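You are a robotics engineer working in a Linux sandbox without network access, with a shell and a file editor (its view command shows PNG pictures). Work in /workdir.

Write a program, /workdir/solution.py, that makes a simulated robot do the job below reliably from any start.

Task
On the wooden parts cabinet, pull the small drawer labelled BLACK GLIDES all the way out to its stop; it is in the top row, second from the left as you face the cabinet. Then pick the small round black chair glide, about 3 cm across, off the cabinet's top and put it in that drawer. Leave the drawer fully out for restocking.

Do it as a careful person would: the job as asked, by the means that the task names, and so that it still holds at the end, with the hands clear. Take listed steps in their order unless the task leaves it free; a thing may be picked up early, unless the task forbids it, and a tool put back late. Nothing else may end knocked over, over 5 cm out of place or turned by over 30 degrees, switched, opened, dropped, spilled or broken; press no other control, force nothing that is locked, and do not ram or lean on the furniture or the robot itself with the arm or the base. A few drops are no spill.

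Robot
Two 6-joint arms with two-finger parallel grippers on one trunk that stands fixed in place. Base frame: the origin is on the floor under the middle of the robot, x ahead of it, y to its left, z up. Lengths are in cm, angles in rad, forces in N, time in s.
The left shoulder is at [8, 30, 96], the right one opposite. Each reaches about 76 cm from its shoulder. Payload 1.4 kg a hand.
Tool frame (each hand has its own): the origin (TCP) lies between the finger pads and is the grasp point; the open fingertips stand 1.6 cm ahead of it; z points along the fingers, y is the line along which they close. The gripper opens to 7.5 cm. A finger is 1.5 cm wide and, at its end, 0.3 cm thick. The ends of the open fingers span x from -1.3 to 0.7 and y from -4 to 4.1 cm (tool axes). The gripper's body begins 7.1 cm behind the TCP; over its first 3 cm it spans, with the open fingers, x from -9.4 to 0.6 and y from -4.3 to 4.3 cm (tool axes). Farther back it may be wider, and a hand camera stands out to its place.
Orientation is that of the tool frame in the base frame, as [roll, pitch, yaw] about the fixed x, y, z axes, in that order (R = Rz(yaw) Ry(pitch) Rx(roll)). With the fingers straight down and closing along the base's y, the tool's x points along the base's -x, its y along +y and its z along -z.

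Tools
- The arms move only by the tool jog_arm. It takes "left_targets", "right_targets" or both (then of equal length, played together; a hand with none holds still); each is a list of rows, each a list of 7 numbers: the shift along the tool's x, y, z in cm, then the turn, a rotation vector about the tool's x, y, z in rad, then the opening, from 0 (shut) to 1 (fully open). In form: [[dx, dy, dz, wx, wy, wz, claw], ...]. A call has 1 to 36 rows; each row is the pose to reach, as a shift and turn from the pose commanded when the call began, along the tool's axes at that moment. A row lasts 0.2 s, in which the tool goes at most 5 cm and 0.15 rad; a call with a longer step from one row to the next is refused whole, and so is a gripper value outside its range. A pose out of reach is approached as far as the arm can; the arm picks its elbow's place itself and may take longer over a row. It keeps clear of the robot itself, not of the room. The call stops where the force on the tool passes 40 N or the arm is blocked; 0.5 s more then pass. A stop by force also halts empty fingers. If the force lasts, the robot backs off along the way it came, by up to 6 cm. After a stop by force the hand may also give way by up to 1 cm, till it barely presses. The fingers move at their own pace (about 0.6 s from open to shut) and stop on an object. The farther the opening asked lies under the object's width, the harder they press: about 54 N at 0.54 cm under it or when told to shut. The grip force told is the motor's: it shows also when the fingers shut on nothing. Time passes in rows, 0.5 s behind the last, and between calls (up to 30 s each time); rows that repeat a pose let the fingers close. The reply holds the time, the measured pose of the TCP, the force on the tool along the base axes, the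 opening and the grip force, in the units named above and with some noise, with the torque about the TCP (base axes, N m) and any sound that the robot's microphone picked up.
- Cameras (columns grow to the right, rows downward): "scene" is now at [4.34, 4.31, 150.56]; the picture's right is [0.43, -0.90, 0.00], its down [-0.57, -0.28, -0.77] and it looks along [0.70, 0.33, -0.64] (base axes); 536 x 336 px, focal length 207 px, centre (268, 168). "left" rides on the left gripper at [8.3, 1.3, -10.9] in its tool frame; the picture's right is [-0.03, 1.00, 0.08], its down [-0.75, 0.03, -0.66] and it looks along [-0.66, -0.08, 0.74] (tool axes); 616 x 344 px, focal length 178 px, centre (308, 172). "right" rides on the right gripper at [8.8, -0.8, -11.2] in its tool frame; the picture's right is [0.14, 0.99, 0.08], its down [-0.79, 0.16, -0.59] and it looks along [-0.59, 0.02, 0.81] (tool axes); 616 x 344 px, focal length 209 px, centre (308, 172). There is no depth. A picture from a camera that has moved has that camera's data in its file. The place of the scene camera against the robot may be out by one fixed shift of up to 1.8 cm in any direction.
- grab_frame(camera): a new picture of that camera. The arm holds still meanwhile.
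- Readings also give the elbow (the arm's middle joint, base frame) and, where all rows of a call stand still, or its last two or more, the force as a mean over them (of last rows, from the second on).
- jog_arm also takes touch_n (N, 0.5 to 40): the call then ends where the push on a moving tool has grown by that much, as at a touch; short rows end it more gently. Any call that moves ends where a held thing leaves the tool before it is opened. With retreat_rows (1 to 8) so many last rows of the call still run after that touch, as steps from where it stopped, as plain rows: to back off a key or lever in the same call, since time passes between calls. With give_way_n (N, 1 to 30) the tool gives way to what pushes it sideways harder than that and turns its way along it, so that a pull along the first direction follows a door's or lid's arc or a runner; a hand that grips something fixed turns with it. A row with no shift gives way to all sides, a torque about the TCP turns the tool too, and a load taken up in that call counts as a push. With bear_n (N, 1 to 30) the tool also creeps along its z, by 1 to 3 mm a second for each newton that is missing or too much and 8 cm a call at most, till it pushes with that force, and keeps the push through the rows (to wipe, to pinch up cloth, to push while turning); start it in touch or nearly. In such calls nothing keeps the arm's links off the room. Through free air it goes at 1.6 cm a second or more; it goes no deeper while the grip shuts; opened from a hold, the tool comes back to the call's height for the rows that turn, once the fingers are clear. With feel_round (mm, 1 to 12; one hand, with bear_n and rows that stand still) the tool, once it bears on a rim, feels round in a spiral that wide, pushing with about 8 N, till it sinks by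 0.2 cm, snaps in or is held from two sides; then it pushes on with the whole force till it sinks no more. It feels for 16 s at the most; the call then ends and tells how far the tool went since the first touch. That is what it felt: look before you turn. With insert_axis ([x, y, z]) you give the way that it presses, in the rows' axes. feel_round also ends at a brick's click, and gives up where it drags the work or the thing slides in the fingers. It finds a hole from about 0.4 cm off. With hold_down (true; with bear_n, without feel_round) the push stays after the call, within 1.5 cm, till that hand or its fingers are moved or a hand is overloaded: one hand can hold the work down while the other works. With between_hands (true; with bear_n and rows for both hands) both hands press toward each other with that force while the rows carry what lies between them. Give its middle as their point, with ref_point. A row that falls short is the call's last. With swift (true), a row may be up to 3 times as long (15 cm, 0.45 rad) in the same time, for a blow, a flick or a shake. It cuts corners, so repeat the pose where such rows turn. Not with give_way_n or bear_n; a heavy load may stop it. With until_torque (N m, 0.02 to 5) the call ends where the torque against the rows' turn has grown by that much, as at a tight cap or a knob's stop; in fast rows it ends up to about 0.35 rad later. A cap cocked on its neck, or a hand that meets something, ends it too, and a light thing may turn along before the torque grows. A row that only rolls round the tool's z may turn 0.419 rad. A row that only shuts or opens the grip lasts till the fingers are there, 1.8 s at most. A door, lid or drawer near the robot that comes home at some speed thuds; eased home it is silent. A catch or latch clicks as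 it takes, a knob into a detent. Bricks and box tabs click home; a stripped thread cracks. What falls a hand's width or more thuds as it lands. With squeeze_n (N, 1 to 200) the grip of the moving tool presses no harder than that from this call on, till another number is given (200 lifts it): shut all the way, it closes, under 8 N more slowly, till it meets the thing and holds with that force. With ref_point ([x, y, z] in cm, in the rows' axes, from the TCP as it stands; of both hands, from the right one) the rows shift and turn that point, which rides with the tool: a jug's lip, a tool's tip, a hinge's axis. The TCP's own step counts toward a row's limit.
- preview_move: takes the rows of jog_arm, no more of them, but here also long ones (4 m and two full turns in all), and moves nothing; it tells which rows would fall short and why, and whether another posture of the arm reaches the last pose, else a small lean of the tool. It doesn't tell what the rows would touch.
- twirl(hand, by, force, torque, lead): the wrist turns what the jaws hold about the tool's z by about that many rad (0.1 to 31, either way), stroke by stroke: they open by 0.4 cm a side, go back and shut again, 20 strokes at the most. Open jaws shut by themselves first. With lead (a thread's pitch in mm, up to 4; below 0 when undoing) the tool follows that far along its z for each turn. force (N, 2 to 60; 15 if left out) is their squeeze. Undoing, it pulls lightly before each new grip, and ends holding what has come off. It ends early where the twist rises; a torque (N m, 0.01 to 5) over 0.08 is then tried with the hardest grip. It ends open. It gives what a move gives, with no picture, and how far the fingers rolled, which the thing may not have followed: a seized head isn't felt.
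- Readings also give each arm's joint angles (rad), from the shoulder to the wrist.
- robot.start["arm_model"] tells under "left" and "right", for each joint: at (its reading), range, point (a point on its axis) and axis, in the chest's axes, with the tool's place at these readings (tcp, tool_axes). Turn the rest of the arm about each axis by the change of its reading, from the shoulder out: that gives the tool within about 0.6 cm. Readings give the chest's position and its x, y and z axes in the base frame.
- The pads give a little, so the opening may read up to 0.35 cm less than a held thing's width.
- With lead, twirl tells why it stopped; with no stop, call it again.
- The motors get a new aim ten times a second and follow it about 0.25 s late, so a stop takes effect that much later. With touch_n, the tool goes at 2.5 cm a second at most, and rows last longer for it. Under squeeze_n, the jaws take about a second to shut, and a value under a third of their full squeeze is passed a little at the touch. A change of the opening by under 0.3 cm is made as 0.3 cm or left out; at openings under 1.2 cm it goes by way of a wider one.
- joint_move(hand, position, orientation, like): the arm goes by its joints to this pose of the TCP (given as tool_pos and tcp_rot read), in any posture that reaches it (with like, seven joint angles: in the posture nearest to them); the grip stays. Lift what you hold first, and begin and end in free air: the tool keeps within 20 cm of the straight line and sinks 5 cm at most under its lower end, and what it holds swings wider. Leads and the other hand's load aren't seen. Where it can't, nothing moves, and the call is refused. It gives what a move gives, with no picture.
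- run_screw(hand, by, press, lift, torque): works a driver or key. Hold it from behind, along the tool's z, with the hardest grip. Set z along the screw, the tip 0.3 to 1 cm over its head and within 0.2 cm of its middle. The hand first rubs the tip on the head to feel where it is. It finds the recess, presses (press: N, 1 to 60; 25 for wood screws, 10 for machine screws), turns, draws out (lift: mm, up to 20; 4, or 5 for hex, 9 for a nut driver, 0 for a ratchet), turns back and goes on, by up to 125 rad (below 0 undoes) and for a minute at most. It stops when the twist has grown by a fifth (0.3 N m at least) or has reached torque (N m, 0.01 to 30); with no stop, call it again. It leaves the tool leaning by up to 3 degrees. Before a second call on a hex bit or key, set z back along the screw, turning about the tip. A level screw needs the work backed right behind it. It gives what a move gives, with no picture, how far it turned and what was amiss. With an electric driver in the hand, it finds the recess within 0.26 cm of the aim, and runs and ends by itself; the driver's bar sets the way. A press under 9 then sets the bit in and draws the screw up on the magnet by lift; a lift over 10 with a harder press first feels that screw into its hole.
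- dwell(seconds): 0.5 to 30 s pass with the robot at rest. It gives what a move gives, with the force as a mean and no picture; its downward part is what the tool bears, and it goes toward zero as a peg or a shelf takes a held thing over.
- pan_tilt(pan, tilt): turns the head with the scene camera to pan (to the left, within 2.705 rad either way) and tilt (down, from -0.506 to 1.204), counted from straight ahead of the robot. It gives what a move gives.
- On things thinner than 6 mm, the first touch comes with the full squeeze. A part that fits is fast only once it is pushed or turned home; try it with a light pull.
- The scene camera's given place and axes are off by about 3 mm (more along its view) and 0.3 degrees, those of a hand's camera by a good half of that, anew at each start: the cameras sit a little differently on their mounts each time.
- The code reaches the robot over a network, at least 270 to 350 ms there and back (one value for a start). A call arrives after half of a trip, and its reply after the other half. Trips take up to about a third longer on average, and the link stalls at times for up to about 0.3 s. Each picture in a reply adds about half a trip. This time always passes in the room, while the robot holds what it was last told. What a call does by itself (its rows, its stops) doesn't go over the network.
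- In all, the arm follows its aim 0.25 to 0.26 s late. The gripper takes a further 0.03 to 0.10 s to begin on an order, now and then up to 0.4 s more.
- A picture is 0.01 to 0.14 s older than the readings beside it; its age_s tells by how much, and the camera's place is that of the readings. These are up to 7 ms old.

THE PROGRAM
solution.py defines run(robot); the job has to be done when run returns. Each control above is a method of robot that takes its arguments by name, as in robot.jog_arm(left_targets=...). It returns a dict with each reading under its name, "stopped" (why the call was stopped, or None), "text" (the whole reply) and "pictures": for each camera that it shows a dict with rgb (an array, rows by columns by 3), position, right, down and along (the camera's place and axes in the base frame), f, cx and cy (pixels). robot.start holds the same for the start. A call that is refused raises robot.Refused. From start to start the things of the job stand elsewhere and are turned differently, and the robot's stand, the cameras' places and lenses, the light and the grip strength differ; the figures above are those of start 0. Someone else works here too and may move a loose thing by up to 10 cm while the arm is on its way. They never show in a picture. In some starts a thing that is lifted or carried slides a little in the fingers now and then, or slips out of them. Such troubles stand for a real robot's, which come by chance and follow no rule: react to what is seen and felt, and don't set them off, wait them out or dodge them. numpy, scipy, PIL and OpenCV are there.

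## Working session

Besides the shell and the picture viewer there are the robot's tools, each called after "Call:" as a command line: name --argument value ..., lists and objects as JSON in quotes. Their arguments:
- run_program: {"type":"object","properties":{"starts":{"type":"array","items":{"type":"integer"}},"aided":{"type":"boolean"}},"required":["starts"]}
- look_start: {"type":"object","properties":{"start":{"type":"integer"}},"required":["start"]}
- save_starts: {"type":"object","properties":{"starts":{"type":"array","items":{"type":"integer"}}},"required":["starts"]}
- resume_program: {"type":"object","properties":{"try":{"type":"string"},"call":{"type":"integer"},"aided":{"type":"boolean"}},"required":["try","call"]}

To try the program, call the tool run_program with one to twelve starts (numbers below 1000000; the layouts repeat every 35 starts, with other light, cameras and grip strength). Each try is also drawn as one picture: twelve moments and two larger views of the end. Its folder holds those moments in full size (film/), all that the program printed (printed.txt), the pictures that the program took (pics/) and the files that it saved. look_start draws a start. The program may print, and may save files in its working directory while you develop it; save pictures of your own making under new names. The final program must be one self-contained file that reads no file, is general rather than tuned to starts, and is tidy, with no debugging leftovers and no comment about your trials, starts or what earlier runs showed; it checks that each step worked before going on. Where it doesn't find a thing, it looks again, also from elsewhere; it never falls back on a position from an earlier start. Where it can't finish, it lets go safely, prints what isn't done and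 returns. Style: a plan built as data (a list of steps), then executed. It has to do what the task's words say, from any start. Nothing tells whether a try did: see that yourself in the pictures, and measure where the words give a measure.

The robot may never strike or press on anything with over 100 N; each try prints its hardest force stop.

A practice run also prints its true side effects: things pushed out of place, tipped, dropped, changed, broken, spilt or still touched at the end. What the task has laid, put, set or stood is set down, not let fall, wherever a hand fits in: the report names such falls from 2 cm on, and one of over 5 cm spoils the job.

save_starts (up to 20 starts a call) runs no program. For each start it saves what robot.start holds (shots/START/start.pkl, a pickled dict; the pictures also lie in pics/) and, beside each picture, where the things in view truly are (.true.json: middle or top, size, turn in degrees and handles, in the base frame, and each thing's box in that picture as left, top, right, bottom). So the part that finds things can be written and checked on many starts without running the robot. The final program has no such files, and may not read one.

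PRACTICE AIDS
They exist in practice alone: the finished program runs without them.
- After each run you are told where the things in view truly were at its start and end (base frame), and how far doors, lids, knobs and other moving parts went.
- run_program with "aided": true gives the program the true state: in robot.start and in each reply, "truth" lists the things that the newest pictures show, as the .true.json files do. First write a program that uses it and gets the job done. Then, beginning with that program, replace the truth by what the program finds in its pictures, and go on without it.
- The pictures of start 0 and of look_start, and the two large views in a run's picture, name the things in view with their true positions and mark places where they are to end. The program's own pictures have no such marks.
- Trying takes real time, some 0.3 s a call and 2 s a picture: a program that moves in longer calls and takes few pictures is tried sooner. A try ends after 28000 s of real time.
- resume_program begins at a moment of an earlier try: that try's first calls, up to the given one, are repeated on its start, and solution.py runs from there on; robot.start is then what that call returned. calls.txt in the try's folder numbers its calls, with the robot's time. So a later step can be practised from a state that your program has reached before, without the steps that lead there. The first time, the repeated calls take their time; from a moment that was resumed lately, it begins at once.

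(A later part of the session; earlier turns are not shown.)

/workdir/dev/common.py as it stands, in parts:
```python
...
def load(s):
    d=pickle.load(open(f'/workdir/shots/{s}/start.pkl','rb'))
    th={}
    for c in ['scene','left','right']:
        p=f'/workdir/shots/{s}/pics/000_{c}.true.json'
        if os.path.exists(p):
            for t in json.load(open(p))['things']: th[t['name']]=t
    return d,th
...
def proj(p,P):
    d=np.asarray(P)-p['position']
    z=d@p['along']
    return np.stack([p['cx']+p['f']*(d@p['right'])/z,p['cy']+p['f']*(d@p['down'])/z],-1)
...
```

View /workdir/pics/a.png

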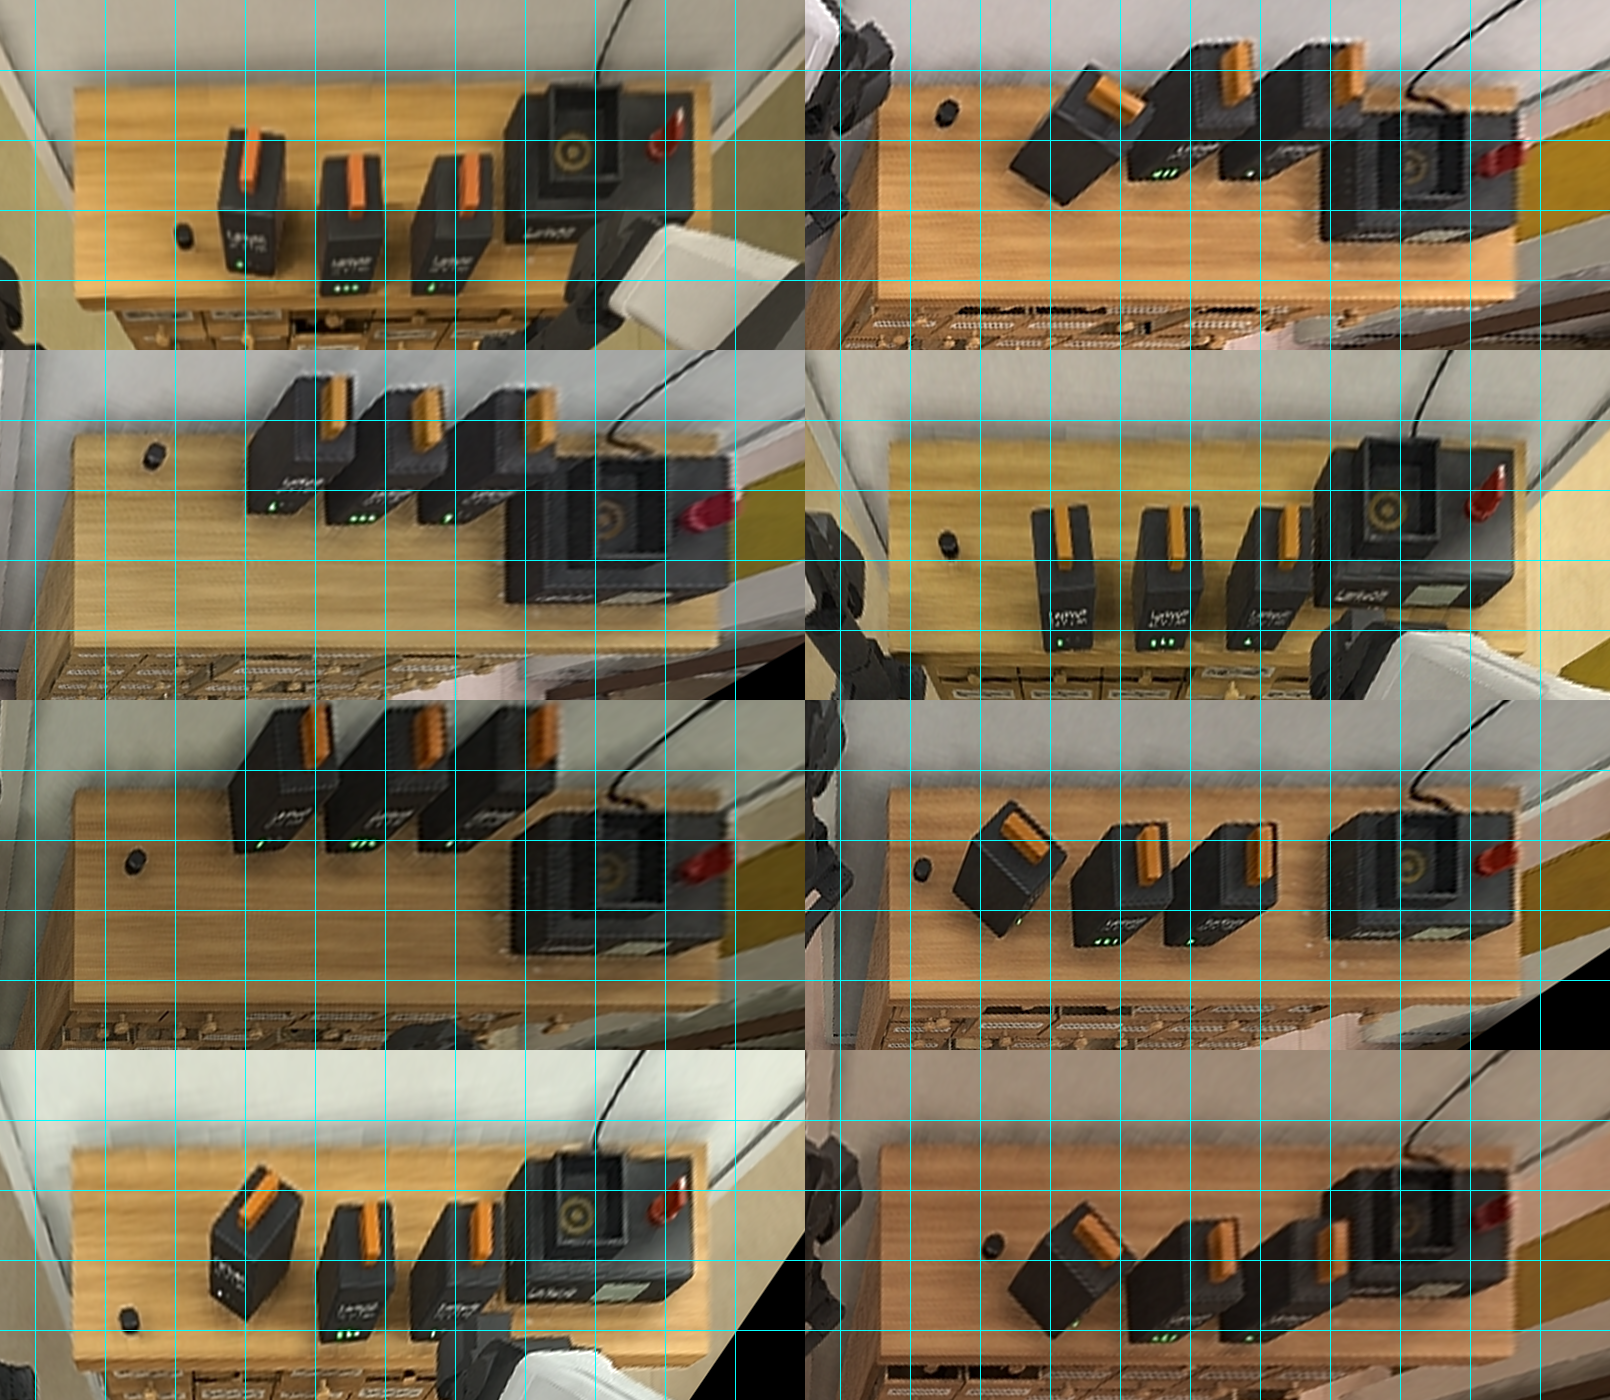

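```bash
cd /workdir/dev; cat > p1_geom.py <<'E'
import time

import cv2
import numpy as np
from scipy import ndimage, optimize
from scipy.spatial.transform import Rotation

X, Y, Z = np.eye(3)


class Failed(Exception):
    """A step could not be done."""


# ---------------------------------------------------------------- geometry

def unit(v):
    v = np.asarray(v, float)
    return v / np.maximum(np.linalg.norm(v, axis=-1, keepdims=True), 1e-12)


def pose(R=np.eye(3), p=(0, 0, 0)):
    R, p = np.asarray(R, float), np.asarray(p, float)
    T = np.zeros(np.broadcast_shapes(R.shape[:-2], p.shape[:-1]) + (4, 4))
    T[..., :3, :3], T[..., :3, 3], T[..., 3, 3] = R, p, 1
    return T


def shift(*p):
    return pose(p=p[0] if len(p) == 1 else p)


def inv(T):
    return np.linalg.inv(T)


def apply(T, points):
    """Points (n, 3) or one point through a pose or a stack of poses."""
    points = np.asarray(points, float)
    if points.ndim == 1:
        return T[..., :3, :3] @ points + T[..., :3, 3]
    return points @ np.swapaxes(T[..., :3, :3], -1, -2) + T[..., None, :3, 3]


def turn(axis, angle):
    """Rotation matrices about one axis."""
    K = np.cross(np.eye(3), unit(axis))
    angle = np.asarray(angle, float)[..., None, None]
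    return np.eye(3) + np.sin(angle) * K + (1 - np.cos(angle)) * (K @ K)


def rotvec(T):
    return Rotation.from_matrix(T[..., :3, :3]).as_rotvec()


def twist(v):
    """The pose of a shift and a rotation vector."""
    return pose(Rotation.from_rotvec(v[3:6]).as_matrix(), v[:3])


def angle_about(axis, a, b):
    """The turn about an axis that brings direction a to b."""
    along = (a @ axis) * (b @ axis)
    return np.arctan2(np.cross(a, b) @ axis, (a * b).sum(-1) - along)


def wrap(a):
    return (a + np.pi) % (2 * np.pi) - np.pi


def grid(*axes):
    """All combinations of the values, one array an axis."""
    return [m.ravel() for m in np.meshgrid(*axes, indexing="ij")]


E
cat > p2_arm.py <<'E'
# ---------------------------------------------------------------- the arm's model

JOINTS = [0, 1, 3, 4, 5, 6]
FULL_OPEN = 7.5
TIP = 1.6


def beads(a, b, n):
    """Spheres (x, y, z, radius) strung from a to b."""
    return np.linspace(np.asarray(a, float), np.asarray(b, float), n)


class ArmModel:
    """Kinematics of one arm, and its shape as spheres."""

    def __init__(self, data, chest, camera):
        self.at = np.array(data["at"])[JOINTS]
        self.low, self.high = np.array(data["range"])[JOINTS].T
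        self.point = apply(chest, np.array(data["point"])[JOINTS])
        self.axis = unit(np.array(data["axis"])[JOINTS] @ chest[:3, :3].T)
        axes = Rotation.from_matrix(np.array(data["tool_axes"]).T).as_matrix()
        self.tool = chest @ pose(axes, data["tcp"])
        p, a = self.point, self.axis
        self.wrist = p[4] + a[4] * ((p[5] - p[4]) @ a[4])
        self.camera = camera

    def links(self, q):
        T, out = np.eye(4), []
        for k in range(6):
            R = turn(self.axis[k], np.asarray(q)[..., k] - self.at[k])
            T = T @ pose(R, self.point[k] - R @ self.point[k])
            out.append(T)
        return out

    def forward(self, q):
        return self.links(q)[5] @ self.tool

    def inverse(self, T):
        """Joint angles for tool poses, and how far (rad) they stay inside their ranges."""
        p, a = self.point, self.axis
        D = T @ inv(self.tool)
        wrist = apply(D, self.wrist)
        d0 = angle_about(a[0], np.cross(a[1], Z), wrist - p[0])
        back = turn(a[0], -d0)
        R = back @ D[..., :3, :3]
        wrist = (back @ (wrist - p[0])[..., None])[..., 0] + p[0]
        roll_axis = R @ a[5]
        sense = np.sign(np.cross(a[4], a[5]) @ a[1])
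        d4 = sense * (np.arcsin(np.clip(roll_axis @ a[1], -1, 1)) - np.arcsin(a[5] @ a[1]))
        pitch = angle_about(a[1], turn(a[4], d4) @ a[5], roll_axis)
        flange = turn(a[1], pitch) @ turn(a[4], d4)
        d5 = angle_about(a[5], a[4], np.swapaxes(flange, -1, -2) @ R @ a[4])
        reach = wrist - turn(a[1], pitch) @ (self.wrist - p[3]) - p[1]
        upper, fore = p[2] - p[1], p[3] - p[2]
        lu, lf = np.linalg.norm(upper), np.linalg.norm(fore)
        bend = ((reach ** 2).sum(-1) - lu ** 2 - lf ** 2) / (2 * lu * lf)
        d2 = np.arccos(np.clip(bend, -1, 1)) - angle_about(a[1], upper, fore)
        d1 = angle_about(a[1], upper + turn(a[1], d2) @ fore, reach)
        middle = (self.low + self.high) / 2
        q = middle + wrap(self.at + np.stack([d0, d1, d2, pitch - d1 - d2, d4, d5], -1) - middle)
        return q, np.minimum(q - self.low, self.high - q).min(-1)

    def hand_spheres(self, opening):
        """The hand in the tool frame; the fingers come first."""
        half, eye = opening / 2, self.camera[:3, 3]
        parts = []
        for s in (-1, 1):
            parts += [beads([0.2, s * (half + 0.2), 1.1, 0.5], [-0.6, s * (half + 0.6), -6.5, 1.2], 7),
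                      beads([-0.8, s * (half + 0.2), 1.1, 0.5], [-5.5, s * (half + 0.6), -7.0, 1.2], 8)]
        for x in (-1.0, -4.4, -7.8):
            parts.append(beads([x, -3.6, -8.7, 1.8], [x, 3.6, -8.7, 1.8], 4))
        parts += [beads([-4.4, 0, -11.5, 3.4], [-4.4, 0, -17, 3.6], 3),
                  beads([0.5, 0, -11.5, 1.3], np.r_[eye - Z, 1.3], 5),
                  [np.r_[eye - 0.8 * self.camera[:3, 2], 2.4]]]
        return np.vstack(parts)

    def spheres(self, q, opening=FULL_OPEN):
        """Middles and radii of the spheres of hand and arm at these joint angles."""
        p, links = self.point, self.links(q)
        crook = p[2] + 6.0 * turn(self.axis[1], -1.33) @ unit(p[3] - p[2])
        parts = [(links[5] @ self.tool, self.hand_spheres(opening)),
                 (links[3], beads(np.r_[p[3], 4.2], np.r_[p[4], 3.4], 3)),
                 (links[2], beads(np.r_[crook, 4.4], np.r_[p[3], 3.6], 7)),
                 (links[1], beads(np.r_[p[2], 5.6], np.r_[(p[2] + 2 * p[1]) / 3, 4.2], 5))]
        return (np.concatenate([apply(T, s[:, :3]) for T, s in parts], -2),
                np.concatenate([s[:, 3] for _, s in parts]))


E
cat > t1.py <<'E'
from common import *
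exec(open('p1_geom.py').read()+open('p2_arm.py').read())
def tool(d,h): return pose(Rotation.from_euler('xyz',d[h+'_tcp_rot']).as_matrix(),d[h+'_tool_pos'])
def cam(p): return pose(np.array([p['right'],p['down'],p['along']]).T,p['position'])
def model(d,h): return ArmModel(d['arm_model'][h],pose(np.array(d['chest axes']).T,d['chest position']),inv(tool(d,h))@cam(d['pictures'][h]))
if __name__=='__main__':
    ims=[]
    for s in (26,6):
        d,th=load(s); p=d['pictures']['scene']
        im=cv2.resize(p['rgb'],None,fx=3,fy=3,interpolation=cv2.INTER_CUBIC)
        im=(255*(im/255.)**0.6).astype(np.uint8)
        for h in ('left','right'):
            m=model(d,h); q=np.array(d[h+'_joint angles'])[JOINTS]
            print(m.inverse(tool(d,h)),q,(inv(m.tool)@np.r_[m.wrist,1]).round(2), m.camera[:3,3])
            Q=np.random.uniform(m.low,m.high,(1000,6)); q2,_=m.inverse(m.forward(Q)); print(np.percentile(abs(q2-Q).max(1),[25,50,60,75,90]))
            c,r=m.spheres(q)
            for ci,ri in zip(c,r):
                uv=proj(p,ci)*3; cv2.circle(im,tuple(int(x) for x in uv),int(3*ri*p['f']/((ci-p['position'])@p['along'])),(0,255,0),1)
        for z,col in ((89.3,(255,0,0)),):
            P=np.array([[0,45,z],[15,45,z],[15,-45,z],[0,-45,z]]); cv2.polylines(im,[(proj(p,P)*3).astype(np.int32)],False,col,1)
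        ims.append(im)
    Image.fromarray(ims[0]).save('../pics/a.png');Image.fromarray(ims[1]).save('../pics/b.png')
    print(np.array([[*model(load(s)[0],h).camera[:3,3],*model(load(s)[0],h).camera[:3,2]] for s in range(12) for h in ('left','right')]).round(2))
E
python3 t1.py
```

```text
(array([ 0.00185226,  0.08255127,  1.52351088,  1.50744727,  1.5763004 ,
       -0.0047692 ]), np.float64(0.028442731771302965)) [ 0.002  0.082  1.524  1.508  1.576 -0.005] [-4.400e+00  1.000e-02 -1.663e+01  1.000e+00] [  8.10131215   0.15507948 -10.81034651]
[2.08803888e-04 4.21128991e-04 7.17515566e-04 1.97862719e-01
 3.14165673e+00]
(array([-0.63159501,  0.0237914 ,  1.58368483,  1.52616552,  1.56956018,
       -0.62887264]), np.float64(0.009724475704322222)) [-0.632  0.023  1.583  1.527  1.569 -0.628] [ -4.4    0.   -16.63   1.  ] [  7.9104421   -0.88053389 -11.08255232]
[1.09611371e-04 2.66402664e-04 5.07196784e-04 3.28558292e-01
 3.14182862e+00]
(array([ 0.0055548 ,  0.14036544,  2.06562814,  0.93571838,  1.56521717,
       -0.00289891]), np.float64(0.600171617837608)) [ 0.005  0.138  2.066  0.935  1.566 -0.003] [ -4.41   0.   -16.63   1.  ] [  8.52561433   0.55417491 -11.19327434]
[2.82467236e-04 5.20292902e-04 7.66649571e-04 8.18034130e-02
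 3.14180450e+00]
(array([-0.26850175,  0.12968788,  2.08050539,  0.94222093,  1.56184937,
       -0.28008118]), np.float64(0.593669073898736)) [-0.269  0.129  2.08   0.942  1.562 -0.281] [-4.410e+00  1.000e-02 -1.663e+01  1.000e+00] [  8.0838924   -0.55375479 -10.66280635]
[2.14683253e-04 6.43071090e-04 1.46688241e-03 3.12858744e+00
 3.14200737e+00]
[[ 8.210e+00  1.150e+00 -1.086e+01 -6.600e-01 -8.000e-02  7.400e-01]
 [ 8.750e+00 -8.100e-01 -1.122e+01 -5.900e-01  2.000e-02  8.100e-01]
 [ 8.000e+00  7.300e-01 -1.075e+01 -5.800e-01 -1.100e-01  8.100e-01]
 [ 8.190e+00 -4.200e-01 -1.117e+01 -5.900e-01  1.000e-02  8.100e-01]
 [ 8.200e+00  7.400e-01 -1.111e+01 -5.800e-01 -5.000e-02  8.100e-01]
 [ 8.220e+00 -4.800e-01 -1.076e+01 -5.700e-01  4.000e-02  8.200e-01]
 [ 8.010e+00  9.000e-01 -1.080e+01 -6.500e-01 -8.000e-02  7.600e-01]
 [ 8.530e+00 -1.060e+00 -1.103e+01 -6.300e-01  2.000e-02  7.800e-01]
 [ 8.540e+00  7.600e-01 -1.119e+01 -6.600e-01 -4.000e-02  7.500e-01]
 [ 8.170e+00 -1.250e+00 -1.098e+01 -6.800e-01  6.000e-02  7.300e-01]
 [ 8.560e+00  8.500e-01 -1.087e+01 -6.200e-01 -1.000e-02  7.900e-01]
 [ 7.830e+00 -8.600e-01 -1.123e+01 -6.400e-01  3.000e-02  7.600e-01]
 [ 8.530e+00  5.500e-01 -1.119e+01 -6.000e-01 -5.000e-02  8.000e-01]
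 [ 8.080e+00 -5.500e-01 -1.066e+01 -6.100e-01  7.000e-02  7.900e-01]
 [ 8.450e+00  1.800e-01 -1.089e+01 -5.700e-01 -8.000e-02  8.200e-01]
 [ 7.960e+00 -6.700e-01 -1.067e+01 -6.400e-01  7.000e-02  7.700e-01]
 [ 7.580e+00  1.020e+00 -1.087e+01 -6.200e-01 -8.000e-02  7.800e-01]
 [ 8.440e+00 -6.400e-01 -1.096e+01 -6.000e-01  1.200e-01  7.900e-01]
 [ 8.250e+00  4.200e-01 -1.118e+01 -6.300e-01 -1.000e-01  7.700e-01]
 [ 7.950e+00 -4.900e-01 -1.090e+01 -6.700e-01  1.200e-01  7.400e-01]
 [ 8.430e+00  6.400e-01 -1.106e+01 -5.900e-01 -6.000e-02  8.000e-01]
 [ 8.660e+00 -3.600e-01 -1.103e+01 -6.200e-01  8.000e-02  7.800e-01]
 [ 7.670e+00  1.000e+00 -1.092e+01 -6.200e-01 -9.000e-02  7.800e-01]
 [ 7.920e+00 -9.700e-01 -1.067e+01 -6.600e-01 -0.000e+00  7.500e-01]]
```

View /workdir/pics/a.png

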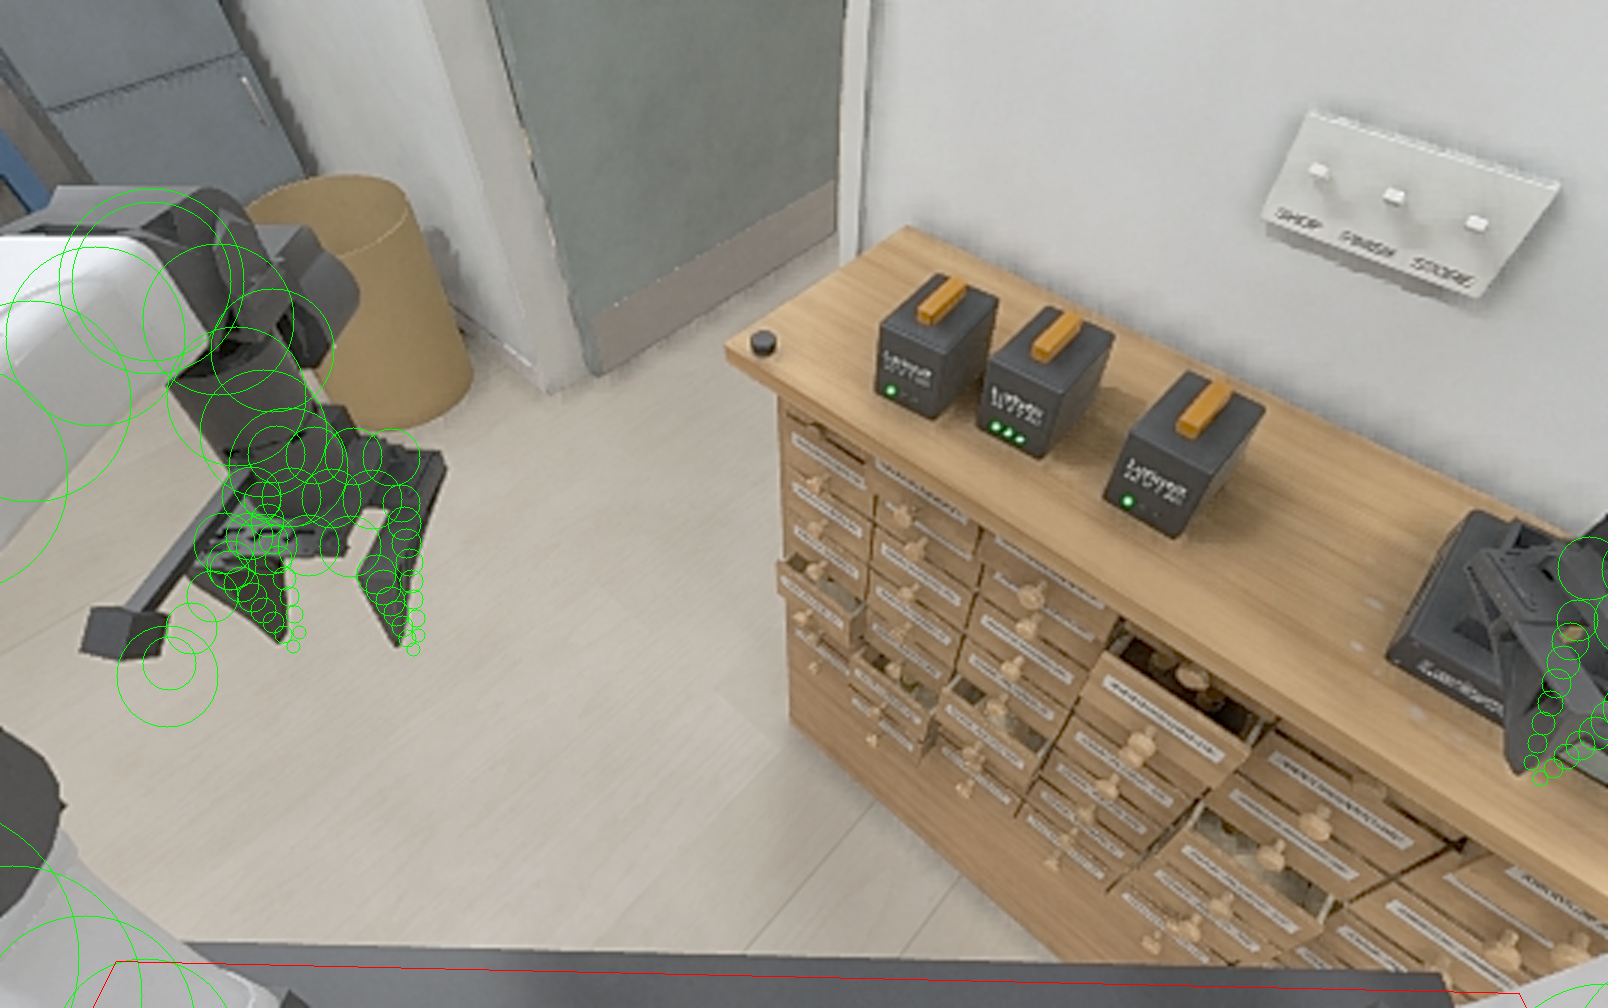

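View /workdir/pics/b.png

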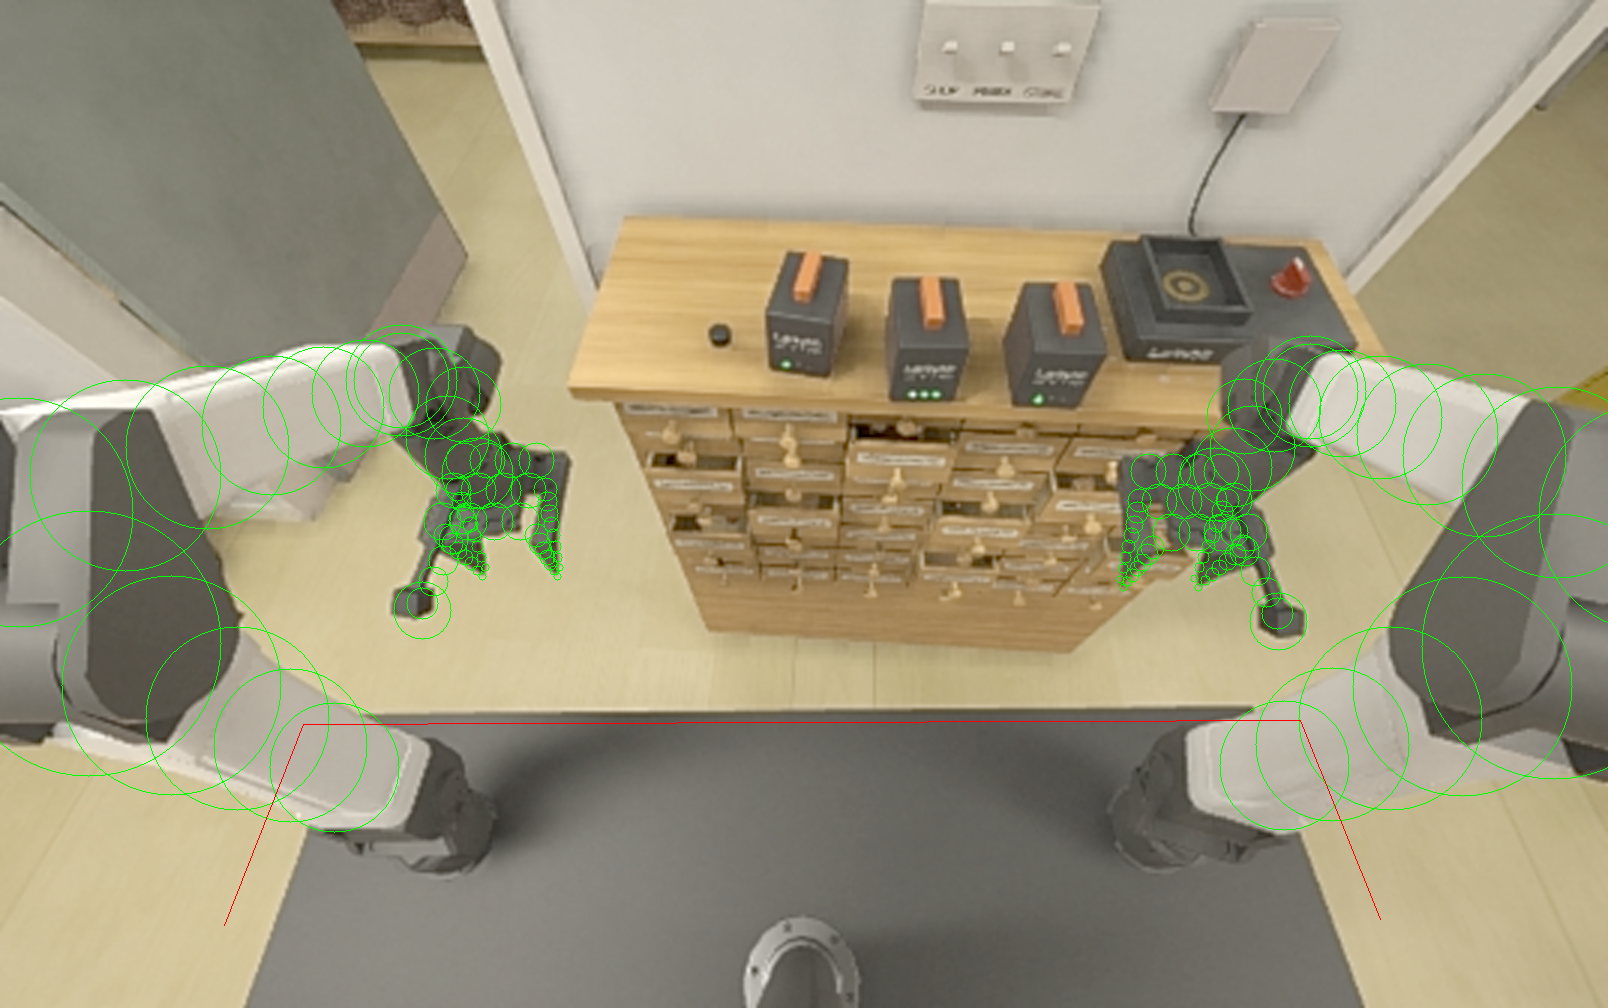

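```bash
cd /workdir/dev; python3 - <<'E'
s=open('p2_arm.py').read()
s=s.replace("""                  beads([0.5, 0, -11.5, 1.3], np.r_[eye - Z, 1.3], 5),
                  [np.r_[eye - 0.8 * self.camera[:3, 2], 2.4]]]""","""                  beads([-0.5, 0, -12.3, 1.2], np.r_[eye, 1.2], 6),
                  [np.r_[eye, 2.4]]]""")
s=s.replace("half, eye = opening / 2, self.camera[:3, 3]","half, eye = opening / 2, apply(self.camera, -1.3 * Z) * [1, 0, 1]")
s=s.replace("(links[3], beads(np.r_[p[3], 4.2], np.r_[p[4], 3.4], 3)),","(links[3], beads(np.r_[p[3], 4.2], np.r_[1.4 * p[4] - 0.4 * self.wrist, 3.8], 3)),")
s=s.replace("beads([x, -3.6, -8.7, 1.8], [x, 3.6, -8.7, 1.8], 4)","beads([x, -4.0, -8.7, 1.8], [x, 4.0, -8.7, 1.8], 4)")
open('p2_arm.py','w').write(s)
E
cat > p3_room.py <<'E'
# ---------------------------------------------------------------- the room's model
# Cabinet frame: x to the right as one faces it, y into it, z up. The origin lies on
# the top, over the knob of the wanted drawer when that is shut.

TOP_X, TOP_Y, TOP_THICK, TOP_HEIGHT = (-24.5, 66.5), (-2.7, 27.3), 2.5, 95.5
PITCH_X, PITCH_Z = 14.0, 8.5
FRONT_Y, KNOB_Z = 2.3, -8.27
TRAVEL = 16.4


class Room:
    """Boxes that the arm has to keep off."""

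    def __init__(self):
        self.boxes = []

    def add(self, frame, xs, ys, zs):
        span = np.array([xs, ys, zs], float)
        self.boxes.append((inv(frame @ shift(span.mean(1))), np.abs(np.diff(span)[:, 0]) / 2))
        return self

    def distance(self, points):
        nearest = np.full(points.shape[:-1], np.inf)
        for to_box, half in self.boxes:
            d = np.abs(points @ to_box[:3, :3].T + to_box[:3, 3]) - half
            gap = np.sqrt((np.maximum(d, 0) ** 2).sum(-1)) + np.minimum(d.max(-1), 0)
            nearest = np.minimum(nearest, gap)
        return nearest

    def gaps(self, model, q, opening=FULL_OPEN):
        middles, radii = model.spheres(q, opening)
        return self.distance(middles) - radii


def joint_line(a, b, step=0.04):
    return np.linspace(a, b, int(np.abs(b - a).max() / step) + 2)


def find_path(model, room, start, goal, opening, margin=4.0):
    """Joint angles that lead from start to goal in free air, or None."""
    ends = np.array([start, goal])
    end_places, radii = model.spheres(ends, opening)
    end_gaps = room.distance(end_places) - radii

    def free(a, b):
        places, _ = model.spheres(joint_line(a, b), opening)
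        away = np.linalg.norm(places[:, None] - end_places, axis=-1)
        needed = np.minimum(margin, (end_gaps - 0.15 + 0.15 * away).min(1))
        return bool((room.distance(places) - radii >= needed).all())

    def shorten(path):
        for _ in range(2):
            points = np.vstack([np.linspace(a, b, 5)[:-1] for a, b in zip(path, path[1:])] + [path[-1]])
            path, i = [points[0]], 0
            while i < len(points) - 1:
                i = next((j for j in range(len(points) - 1, i + 1, -1) if free(points[i], points[j])), i + 1)
                path.append(points[i])
            path.reverse()
        return path

    if free(start, goal):
        return [start, goal]
    rng = np.random.default_rng(0)
    low = np.maximum(model.low + 0.12, ends.min(0) - 0.8)
    high = np.minimum(model.high - 0.12, ends.max(0) + 0.8)
    trees = [[[start]], [[goal]]]

    def nearest(tree, q):
        return min(tree, key=lambda branch: np.abs(branch[-1] - q).sum())

    for k in range(2500):
        mine, other = trees[k % 2], trees[1 - k % 2]
        q = rng.uniform(low, high)
        branch = nearest(mine, q)
        q = branch[-1] + (q - branch[-1]) * min(1, rng.uniform(0.15, 0.7) / np.abs(q - branch[-1]).max())
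        if free(branch[-1], q):
            mine.append(branch + [q])
            meet = nearest(other, q)
            if free(q, meet[-1]):
                path = mine[-1] + meet[::-1]
                return shorten(path[::-1] if k % 2 else path)
    return None


E
cat > x1.py <<'E'
import pickle
def tool(d,h): return pose(Rotation.from_euler('xyz',d[h+'_tcp_rot']).as_matrix(),d[h+'_tool_pos'])
def cam(p): return pose(np.array([p['right'],p['down'],p['along']]).T,p['position'])
def model(d,h): return ArmModel(d['arm_model'][h],pose(np.array(d['chest axes']).T,d['chest position']),inv(tool(d,h))@cam(d['pictures'][h]))
def true_frame(th):
    dr=[t for t in th if t['name']=='black glides drawer'][0]
    ax=unit(dr['axis']); v=-ax; u=np.array([v[1],-v[0],0])
    return pose(np.array([u,v,Z]).T,np.array(dr['handles'][0])-ax*dr['now']+[0,0,8.27]),dr['now']
def mkroom(C,out):
    r=Room()
    r.add(C,TOP_X,TOP_Y,(-2.5,0)).add(C,(-23,65),(2.3,28),(-100,0)).add(C,(-200,200),(28,60),(-100,100))
    r.add(C,(-21,63),(-4.2,3),(-100,-15.5)).add(C,(-21,63),(-1,3),(-100,0)).add(C,(-16,66),(-3,28),(0,10.5))
    r.add(C,(-6.8,6.8),(2.3-out,3),(-11.5,-3.5))
    r.add(np.eye(4),(-30,16),(-40,40),(80,89.3))
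    return r
class H:
    def __init__(s,robot,h):
        s.robot=robot; s.h=h; s.r=robot.start; s.m=model(s.r,h); s.pics=[]
    @property
    def T(s): return tool(s.r,s.h)
    @property
    def q(s): return np.array(s.r[s.h+'_joint angles'])[JOINTS]
    def follow(s,poses,op=7.5,**kw):
        T0=s.T
        while len(poses):
            rel=inv(T0)@np.array(poses[:36]); T0=poses[:36][-1]; poses=poses[36:]
            rows=np.c_[rel[:,:3,3],rotvec(rel),np.full(len(rel),op/7.5)]
            s.r=s.robot.jog_arm(**{s.h+'_targets':rows.tolist()},**kw)
            print('t',s.r['t'],'n',len(rows),'err',(s.T[:3,3]-T0[:3,3]).round(2),np.degrees(rotvec(s.T@inv(T0))).round(1),'F',s.r[s.h+'_contact_force'],'w',s.r[s.h+'_width'],s.r[s.h+'_grasp_force'],s.r['stopped'],list(s.r['pictures']))
    def line(s,T,op=7.5,step=2.,hold=0,**kw):
        T0=s.T; rel=inv(T0)@T; v=np.r_[rel[:3,3],rotvec(rel)]
        n=int(max(np.linalg.norm(v[:3])/step,np.linalg.norm(v[3:])/.1))+1
        s.follow([T0@twist(v*k/n) for k in list(range(1,n+1))+[n]*hold],op,**kw)
    def go(s,T,room,op=7.5):
        q,mg=s.m.inverse(T); path=find_path(s.m,room,s.q,q,op); print('path',len(path),mg)
        Q=np.vstack([joint_line(a,b,0.01) for a,b in zip(path,path[1:])]); P=s.m.forward(Q); P=s.T@inv(P[0])@P
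        out=[P[0]]
        for p in P[1:]:
            d=inv(out[-1])@p
            if np.linalg.norm(d[:3,3])>3.5 or np.linalg.norm(rotvec(d))>.11: out.append(p)
        s.follow(out[1:]+[P[-1]],op)
    def snap(s,c=None,tag=''):
        r=s.robot.grab_frame(camera=c or s.h); s.r=r; s.pics.append((tag,s.h,r)); return r
R0=np.array([-Z,-X,Y]).T
def grip(phi,th,psi=0): return turn(Y,phi)@R0@turn(Y,th)@turn(X,psi)
def run(robot):
    C,out=true_frame(robot.start['truth']); print(C,out)
    room=mkroom(C,out); best=None
    for h in ('left','right'):
        m=model(robot.start,h)
        ph,th=grid(np.radians(np.arange(-180,180,10)),np.radians(np.arange(-30,46,5)))
        R=grip(ph,th); sc=np.inf
        for y in (-out,-8,-16.4,-20):
            q,mg=m.inverse(C@pose(R,[0,y,KNOB_Z]))
            sc=np.minimum(sc,np.minimum(np.minimum(mg*8,room.gaps(m,q)[:,30:].min(1)),3))
        sc=sc-abs(th)*.5-abs(ph)*.1; i=sc.argmax(); print(h,sc[i],np.degrees([ph[i],th[i]]))
        if best is None or sc[i]>best[0]: best=(sc[i],h,R[i],ph[i],th[i])
    _,h,R,ph,th=best; a=H(robot,h)
    a.go(C@pose(R,[0,-out-14,KNOB_Z]),room); a.snap(); print(a.r['text'])
    for d in (14,9,5,3):
        a.line(C@pose(R,[0,-out-d,KNOB_Z])); a.snap()
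    a.line(C@pose(R,[0,-out-.4,KNOB_Z]),op=5); a.snap(); a.snap('scene')
    a.line(C@pose(R,[0,-out-.4,KNOB_Z]),op=5); a.snap()
    a.line(a.T,op=0,hold=3); a.snap()
    p0=a.T[:3,3]
    for d in (10-out,4,1.5,1,1,1,1):
        a.line(shift(-d*C[:3,1])@a.T,op=0,step=1.); a.snap(); print('moved',((a.T[:3,3]-p0)@C[:3,:3]).round(2),(np.array(a.r[h+'_contact_force'])@C[:3,:3]).round(1),[t['now'] for t in a.r['truth'] if t['name']=='black glides drawer'])
    print(a.r['text'])
    a.line(a.T,op=5,hold=3); a.snap()
    a.line(shift(-2*C[:3,1]+2*Z)@a.T,op=5); a.snap()
    a.line(shift(12*Z)@a.T); a.snap(); a.snap('scene')
    a.line(C@pose(grip(0,1.3),[0,-9,5])); a.snap(); a.snap('scene')
    for t in a.r['truth']: print(t)
    pickle.dump((robot.start,a.pics),open('log.pkl','wb'))
E
cat p1_geom.py p2_arm.py p3_room.py x1.py > ../solution.py
```

```text
(no output)
```

Call:
run_program --starts '[0,7]' --aided true

```text
start 0: the program crashed; ended at 6 s after 2 calls; force stops 0; side effects: cab a d1 was not taken as far as it goes; picture: runs/004_start0/film.png
truly, at the start (base frame, cm): black glides drawer middle [74.4, 23.0, 87.4], slid to 0.0 (shut 0.0, open 16.4); felt glide middle [60.8, 37.2, 96.4], turned -119.0 degrees; white glides drawer middle [65.7, 33.9, 87.4], slid to 0.0 (shut 0.0, open 16.4); beech plugs ten drawer middle [65.7, 33.9, 78.9], slid to 0.0 (shut 0.0, open 16.4); beech keys sixty drawer middle [65.7, 33.9, 70.4], slid to 0.0 (shut 0.0, open 16.4); beech shims six drawer middle [65.7, 33.9, 61.9], slid to 0.0 (shut 0.0, open 16.4)
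truly, at the end (base frame, cm): black glides drawer middle [74.4, 23.0, 87.4], slid to 0.0 (shut 0.0, open 16.4); felt glide middle [60.8, 37.2, 96.4], turned -119.0 degrees; seventy millimetre beech tenon key middle [67.4, 20.6, 68.9], turned -144.0 degrees; beech plugs twelve drawer middle [74.4, 23.0, 78.9], slid to 0.0 (shut 0.0, open 16.4); speaker battery middle [75.2, 22.3, 100.6], turned -45.0 degrees; white glides drawer middle [65.7, 33.9, 87.4], slid to 0.0 (shut 0.0, open 16.4); beech keys seventy drawer middle [72.4, 21.3, 70.4], slid to 2.6 (shut 0.0, open 16.4); brown glides drawer middle [83.2, 12.0, 87.4], slid to 0.0 (shut 0.0, open 16.4); beech plugs ten drawer middle [65.7, 33.9, 78.9], slid to 0.0 (shut 0.0, open 16.4); beech plugs fourteen drawer middle [83.2, 12.0, 78.9], slid to 0.0 (shut 0.0, open 16.4); speaker battery middle [83.3, 12.2, 100.6], turned -48.0 degrees; nine millimetre beech shim middle [68.6, 18.4, 60.4], turned -54.0 degrees; beech keys sixty drawer middle [65.7, 33.9, 70.4], slid to 0.0 (shut 0.0, open 16.4); beech knobs twenty drawer middle [83.2, 12.0, 70.4], slid to 0.0 (shut 0.0, open 16.4); seventy millimetre beech tenon key middle [74.7, 26.5, 68.9], turned -143.0 degrees; seventy millimetre beech tenon key middle [78.5, 23.0, 68.9], turned 34.0 degrees
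truly, parts that move: black glides drawer slides from 0 (shut) to 164 (open) mm: 0 at the start, 0 to 0 on the way, 0 at the end; white glides drawer slides from 0 (shut) to 164 (open) mm: 0 at the start, 0 to 0 on the way, 0 at the end; beech plugs ten drawer slides from 0 (shut) to 164 (open) mm: 0 at the start, 0 to 0 on the way, 0 at the end; beech keys sixty drawer slides from 0 (shut) to 164 (open) mm: 0 at the start, 0 to 0 on the way, 0 at the end; beech shims six drawer slides from 0 (shut) to 164 (open) mm: 0 at the start, 0 to 0 on the way, 0 at the end; beech plugs twelve drawer slides from 0 (shut) to 164 (open) mm: 0 at the start, 0 to 0 on the way, 0 at the end; beech keys seventy drawer slides from 0 (shut) to 164 (open) mm: 26 at the start, 26 to 26 on the way, 26 at the end; brown glides drawer slides from 0 (shut) to 164 (open) mm: 0 at the start, 0 to 0 on the way, 0 at the end
[[ 0.62224413  0.78282325  0.         64.8       ]
 [-0.78282325  0.62224413  0.         15.3       ]
 [ 0.         -0.          1.         95.57      ]
 [ 0.          0.          0.          1.        ]] 0.0
left 2.6073009183012754 [100. -25.]
right 2.3260736766124124 [ 0. 10.]
path 4 0.43951549006089974
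t 4.9 n 20 err [0.01 0.11 0.25] [-0.3  0.1 -0.4] F [-2.8, 2.1, 3.4] w 7.5 0.0 None []
taken
Traceback (most recent call last):
  File "solution.py", line 308, in run
    a.line(C@pose(R,[0,-out-d,KNOB_Z])); a.snap()
    ~~~~~~^^^^^^^^^^^^^^^^^^^^^^^^^^^^^
  File "solution.py", line 278, in line
    T0=s.T; rel=inv(T0)@T; v=np.r_[rel[:3,3],rotvec(rel)]
       ^^^
  File "solution.py", line 267, in T
    def T(s): return tool(s.r,s.h)
                     ~~~~^^^^^^^^^
  File "solution.py", line 249, in tool
    def tool(d,h): return pose(Rotation.from_euler('xyz',d[h+'_tcp_rot']).as_matrix(),d[h+'_tool_pos'])
                                                         ~^^^^^^^^^^^^^^
KeyError: 'left_tcp_rot'

start 7: the program crashed; ended at 5 s after 2 calls; force stops 0; side effects: cab a d1 was not taken as far as it goes; picture: runs/004_start7/film.png
truly, at the start (base frame, cm): black glides drawer middle [68.7, 2.1, 87.3], slid to 0.0 (shut 0.0, open 16.4); felt glide middle [54.4, 21.4, 96.2], turned -174.0 degrees; white glides drawer middle [67.4, 16.0, 87.3], slid to 0.0 (shut 0.0, open 16.4); speaker battery middle [67.4, -21.7, 100.4], turned -85.0 degrees; grey glides drawer middle [71.3, -25.8, 87.3], slid to 0.0 (shut 0.0, open 16.4); speaker battery middle [61.2, 8.5, 100.4], turned -41.0 degrees; beech plugs ten drawer middle [67.4, 16.0, 78.8], slid to 0.0 (shut 0.0, open 16.4); beech plugs sixteen drawer middle [71.3, -25.8, 78.8], slid to 0.0 (shut 0.0, open 16.4); beige glides drawer middle [72.6, -39.7, 87.3], slid to 0.0 (shut 0.0, open 16.4); brown glides drawer middle [70.0, -11.9, 87.3], slid to 0.0 (shut 0.0, open 16.4); beech keys forty drawer middle [72.6, -39.7, 78.8], slid to 0.0 (shut 0.0, open 16.4); speaker battery middle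 [66.2, -8.8, 100.4], turned -82.0 degrees; beech keys sixty drawer middle [67.4, 16.0, 70.3], slid to 0.0 (shut 0.0, open 16.4); beech plugs fourteen drawer middle [70.0, -11.9, 78.8], slid to 0.0 (shut 0.0, open 16.4); beech knobs twenty-five drawer middle [71.3, -25.8, 70.3], slid to 0.0 (shut 0.0, open 16.4); battery charger middle [72.5, -45.7, 98.4], turned -85.0 degrees
truly, at the end (base frame, cm): black glides drawer middle [68.7, 2.1, 87.3], slid to 0.0 (shut 0.0, open 16.4); felt glide middle [54.4, 21.4, 96.2], turned -174.0 degrees; speaker battery middle [61.2, 8.5, 100.4], turned -41.0 degrees; seventy millimetre beech tenon key middle [61.2, 4.5, 68.7], turned -6.0 degrees; beech plugs twelve drawer middle [68.7, 2.1, 78.8], slid to 0.0 (shut 0.0, open 16.4); beech keys seventy drawer middle [66.0, 1.8, 70.3], slid to 2.67 (shut 0.0, open 16.4); speaker battery middle [66.2, -8.8, 100.4], turned -82.0 degrees; white glides drawer middle [67.4, 16.0, 87.3], slid to 0.0 (shut 0.0, open 16.4); brown glides drawer middle [70.0, -11.9, 87.3], slid to 0.0 (shut 0.0, open 16.4); beech plugs ten drawer middle [67.4, 16.0, 78.8], slid to 0.0 (shut 0.0, open 16.4); beech plugs fourteen drawer middle [70.0, -11.9, 78.8], slid to 0.0 (shut 0.0, open 16.4); speaker battery middle [67.4, -21.7, 100.4], turned -85.0 degrees; grey glides drawer middle [71.3, -25.8, 87.3], slid to 0.0 (shut 0.0, open 16.4); beech keys sixty drawer middle [67.4, 16.0, 70.3], slid to 0.0 (shut 0.0, open 16.4); beech knobs twenty drawer middle [70.0, -11.9, 70.3], slid to 0.0 (shut 0.0, open 16.4); beech plugs sixteen drawer middle [71.3, -25.8, 78.8], slid to 0.0 (shut 0.0, open 16.4)
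truly, parts that move: black glides drawer slides from 0 (shut) to 164 (open) mm: 0 at the start, 0 to 0 on the way, 0 at the end; white glides drawer slides from 0 (shut) to 164 (open) mm: 0 at the start, 0 to 0 on the way, 0 at the end; grey glides drawer slides from 0 (shut) to 164 (open) mm: 0 at the start, 0 to 0 on the way, 0 at the end; beech plugs ten drawer slides from 0 (shut) to 164 (open) mm: 0 at the start, 0 to 0 on the way, 0 at the end; beech plugs sixteen drawer slides from 0 (shut) to 164 (open) mm: 0 at the start, 0 to 0 on the way, 0 at the end; beige glides drawer slides from 0 (shut) to 164 (open) mm: 0 at the start, 0 to 0 on the way, 0 at the end; brown glides drawer slides from 0 (shut) to 164 (open) mm: 0 at the start, 0 to 0 on the way, 0 at the end; beech keys forty drawer slides from 0 (shut) to 164 (open) mm: 0 at the start, 0 to 0 on the way, 0 at the end
[[ 8.96376995e-02  9.95974439e-01  0.00000000e+00  5.64000000e+01]
 [-9.95974439e-01  8.96376995e-02  0.00000000e+00  9.00000000e-01]
 [ 0.00000000e+00 -0.00000000e+00  1.00000000e+00  9.53700000e+01]
 [ 0.00000000e+00  0.00000000e+00  0.00000000e+00  1.00000000e+00]] 0.0
left 2.32623486503235 [ 0. 10.]
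right 2.326003790674714 [ 0. 10.]
path 4 0.4851620511403616
t 4.5 n 17 err [-0.04 -0.06  0.18] [ 0.3  0.2 -0.3] F [-0.5, 1.2, 1.4] w 7.49 0.1 None []
taken
Traceback (most recent call last):
  File "solution.py", line 308, in run
    a.line(C@pose(R,[0,-out-d,KNOB_Z])); a.snap()
    ~~~~~~^^^^^^^^^^^^^^^^^^^^^^^^^^^^^
  File "solution.py", line 278, in line
    T0=s.T; rel=inv(T0)@T; v=np.r_[rel[:3,3],rotvec(rel)]
       ^^^
  File "solution.py", line 267, in T
    def T(s): return tool(s.r,s.h)
                     ~~~~^^^^^^^^^
  File "solution.py", line 249, in tool
    def tool(d,h): return pose(Rotation.from_euler('xyz',d[h+'_tcp_rot']).as_matrix(),d[h+'_tool_pos'])
                                                         ~^^^^^^^^^^^^^^
KeyError: 'left_tcp_rot'
```

```bash
cd /workdir/dev; sed -i 's/r=s.robot.grab_frame(camera=c or s.h); s.r=r;/r={**s.r,**s.robot.grab_frame(camera=c or s.h)}; s.r=r;/; s/    for t in a.r\[.truth.\]: print(t)/    print([t for t in a.r["truth"] if "glide" in t["name"] and "size" in t])/; s/; print(C,out)//' x1.py; cat p1_geom.py p2_arm.py p3_room.py x1.py > ../solution.py
```

```text
(no output)
```

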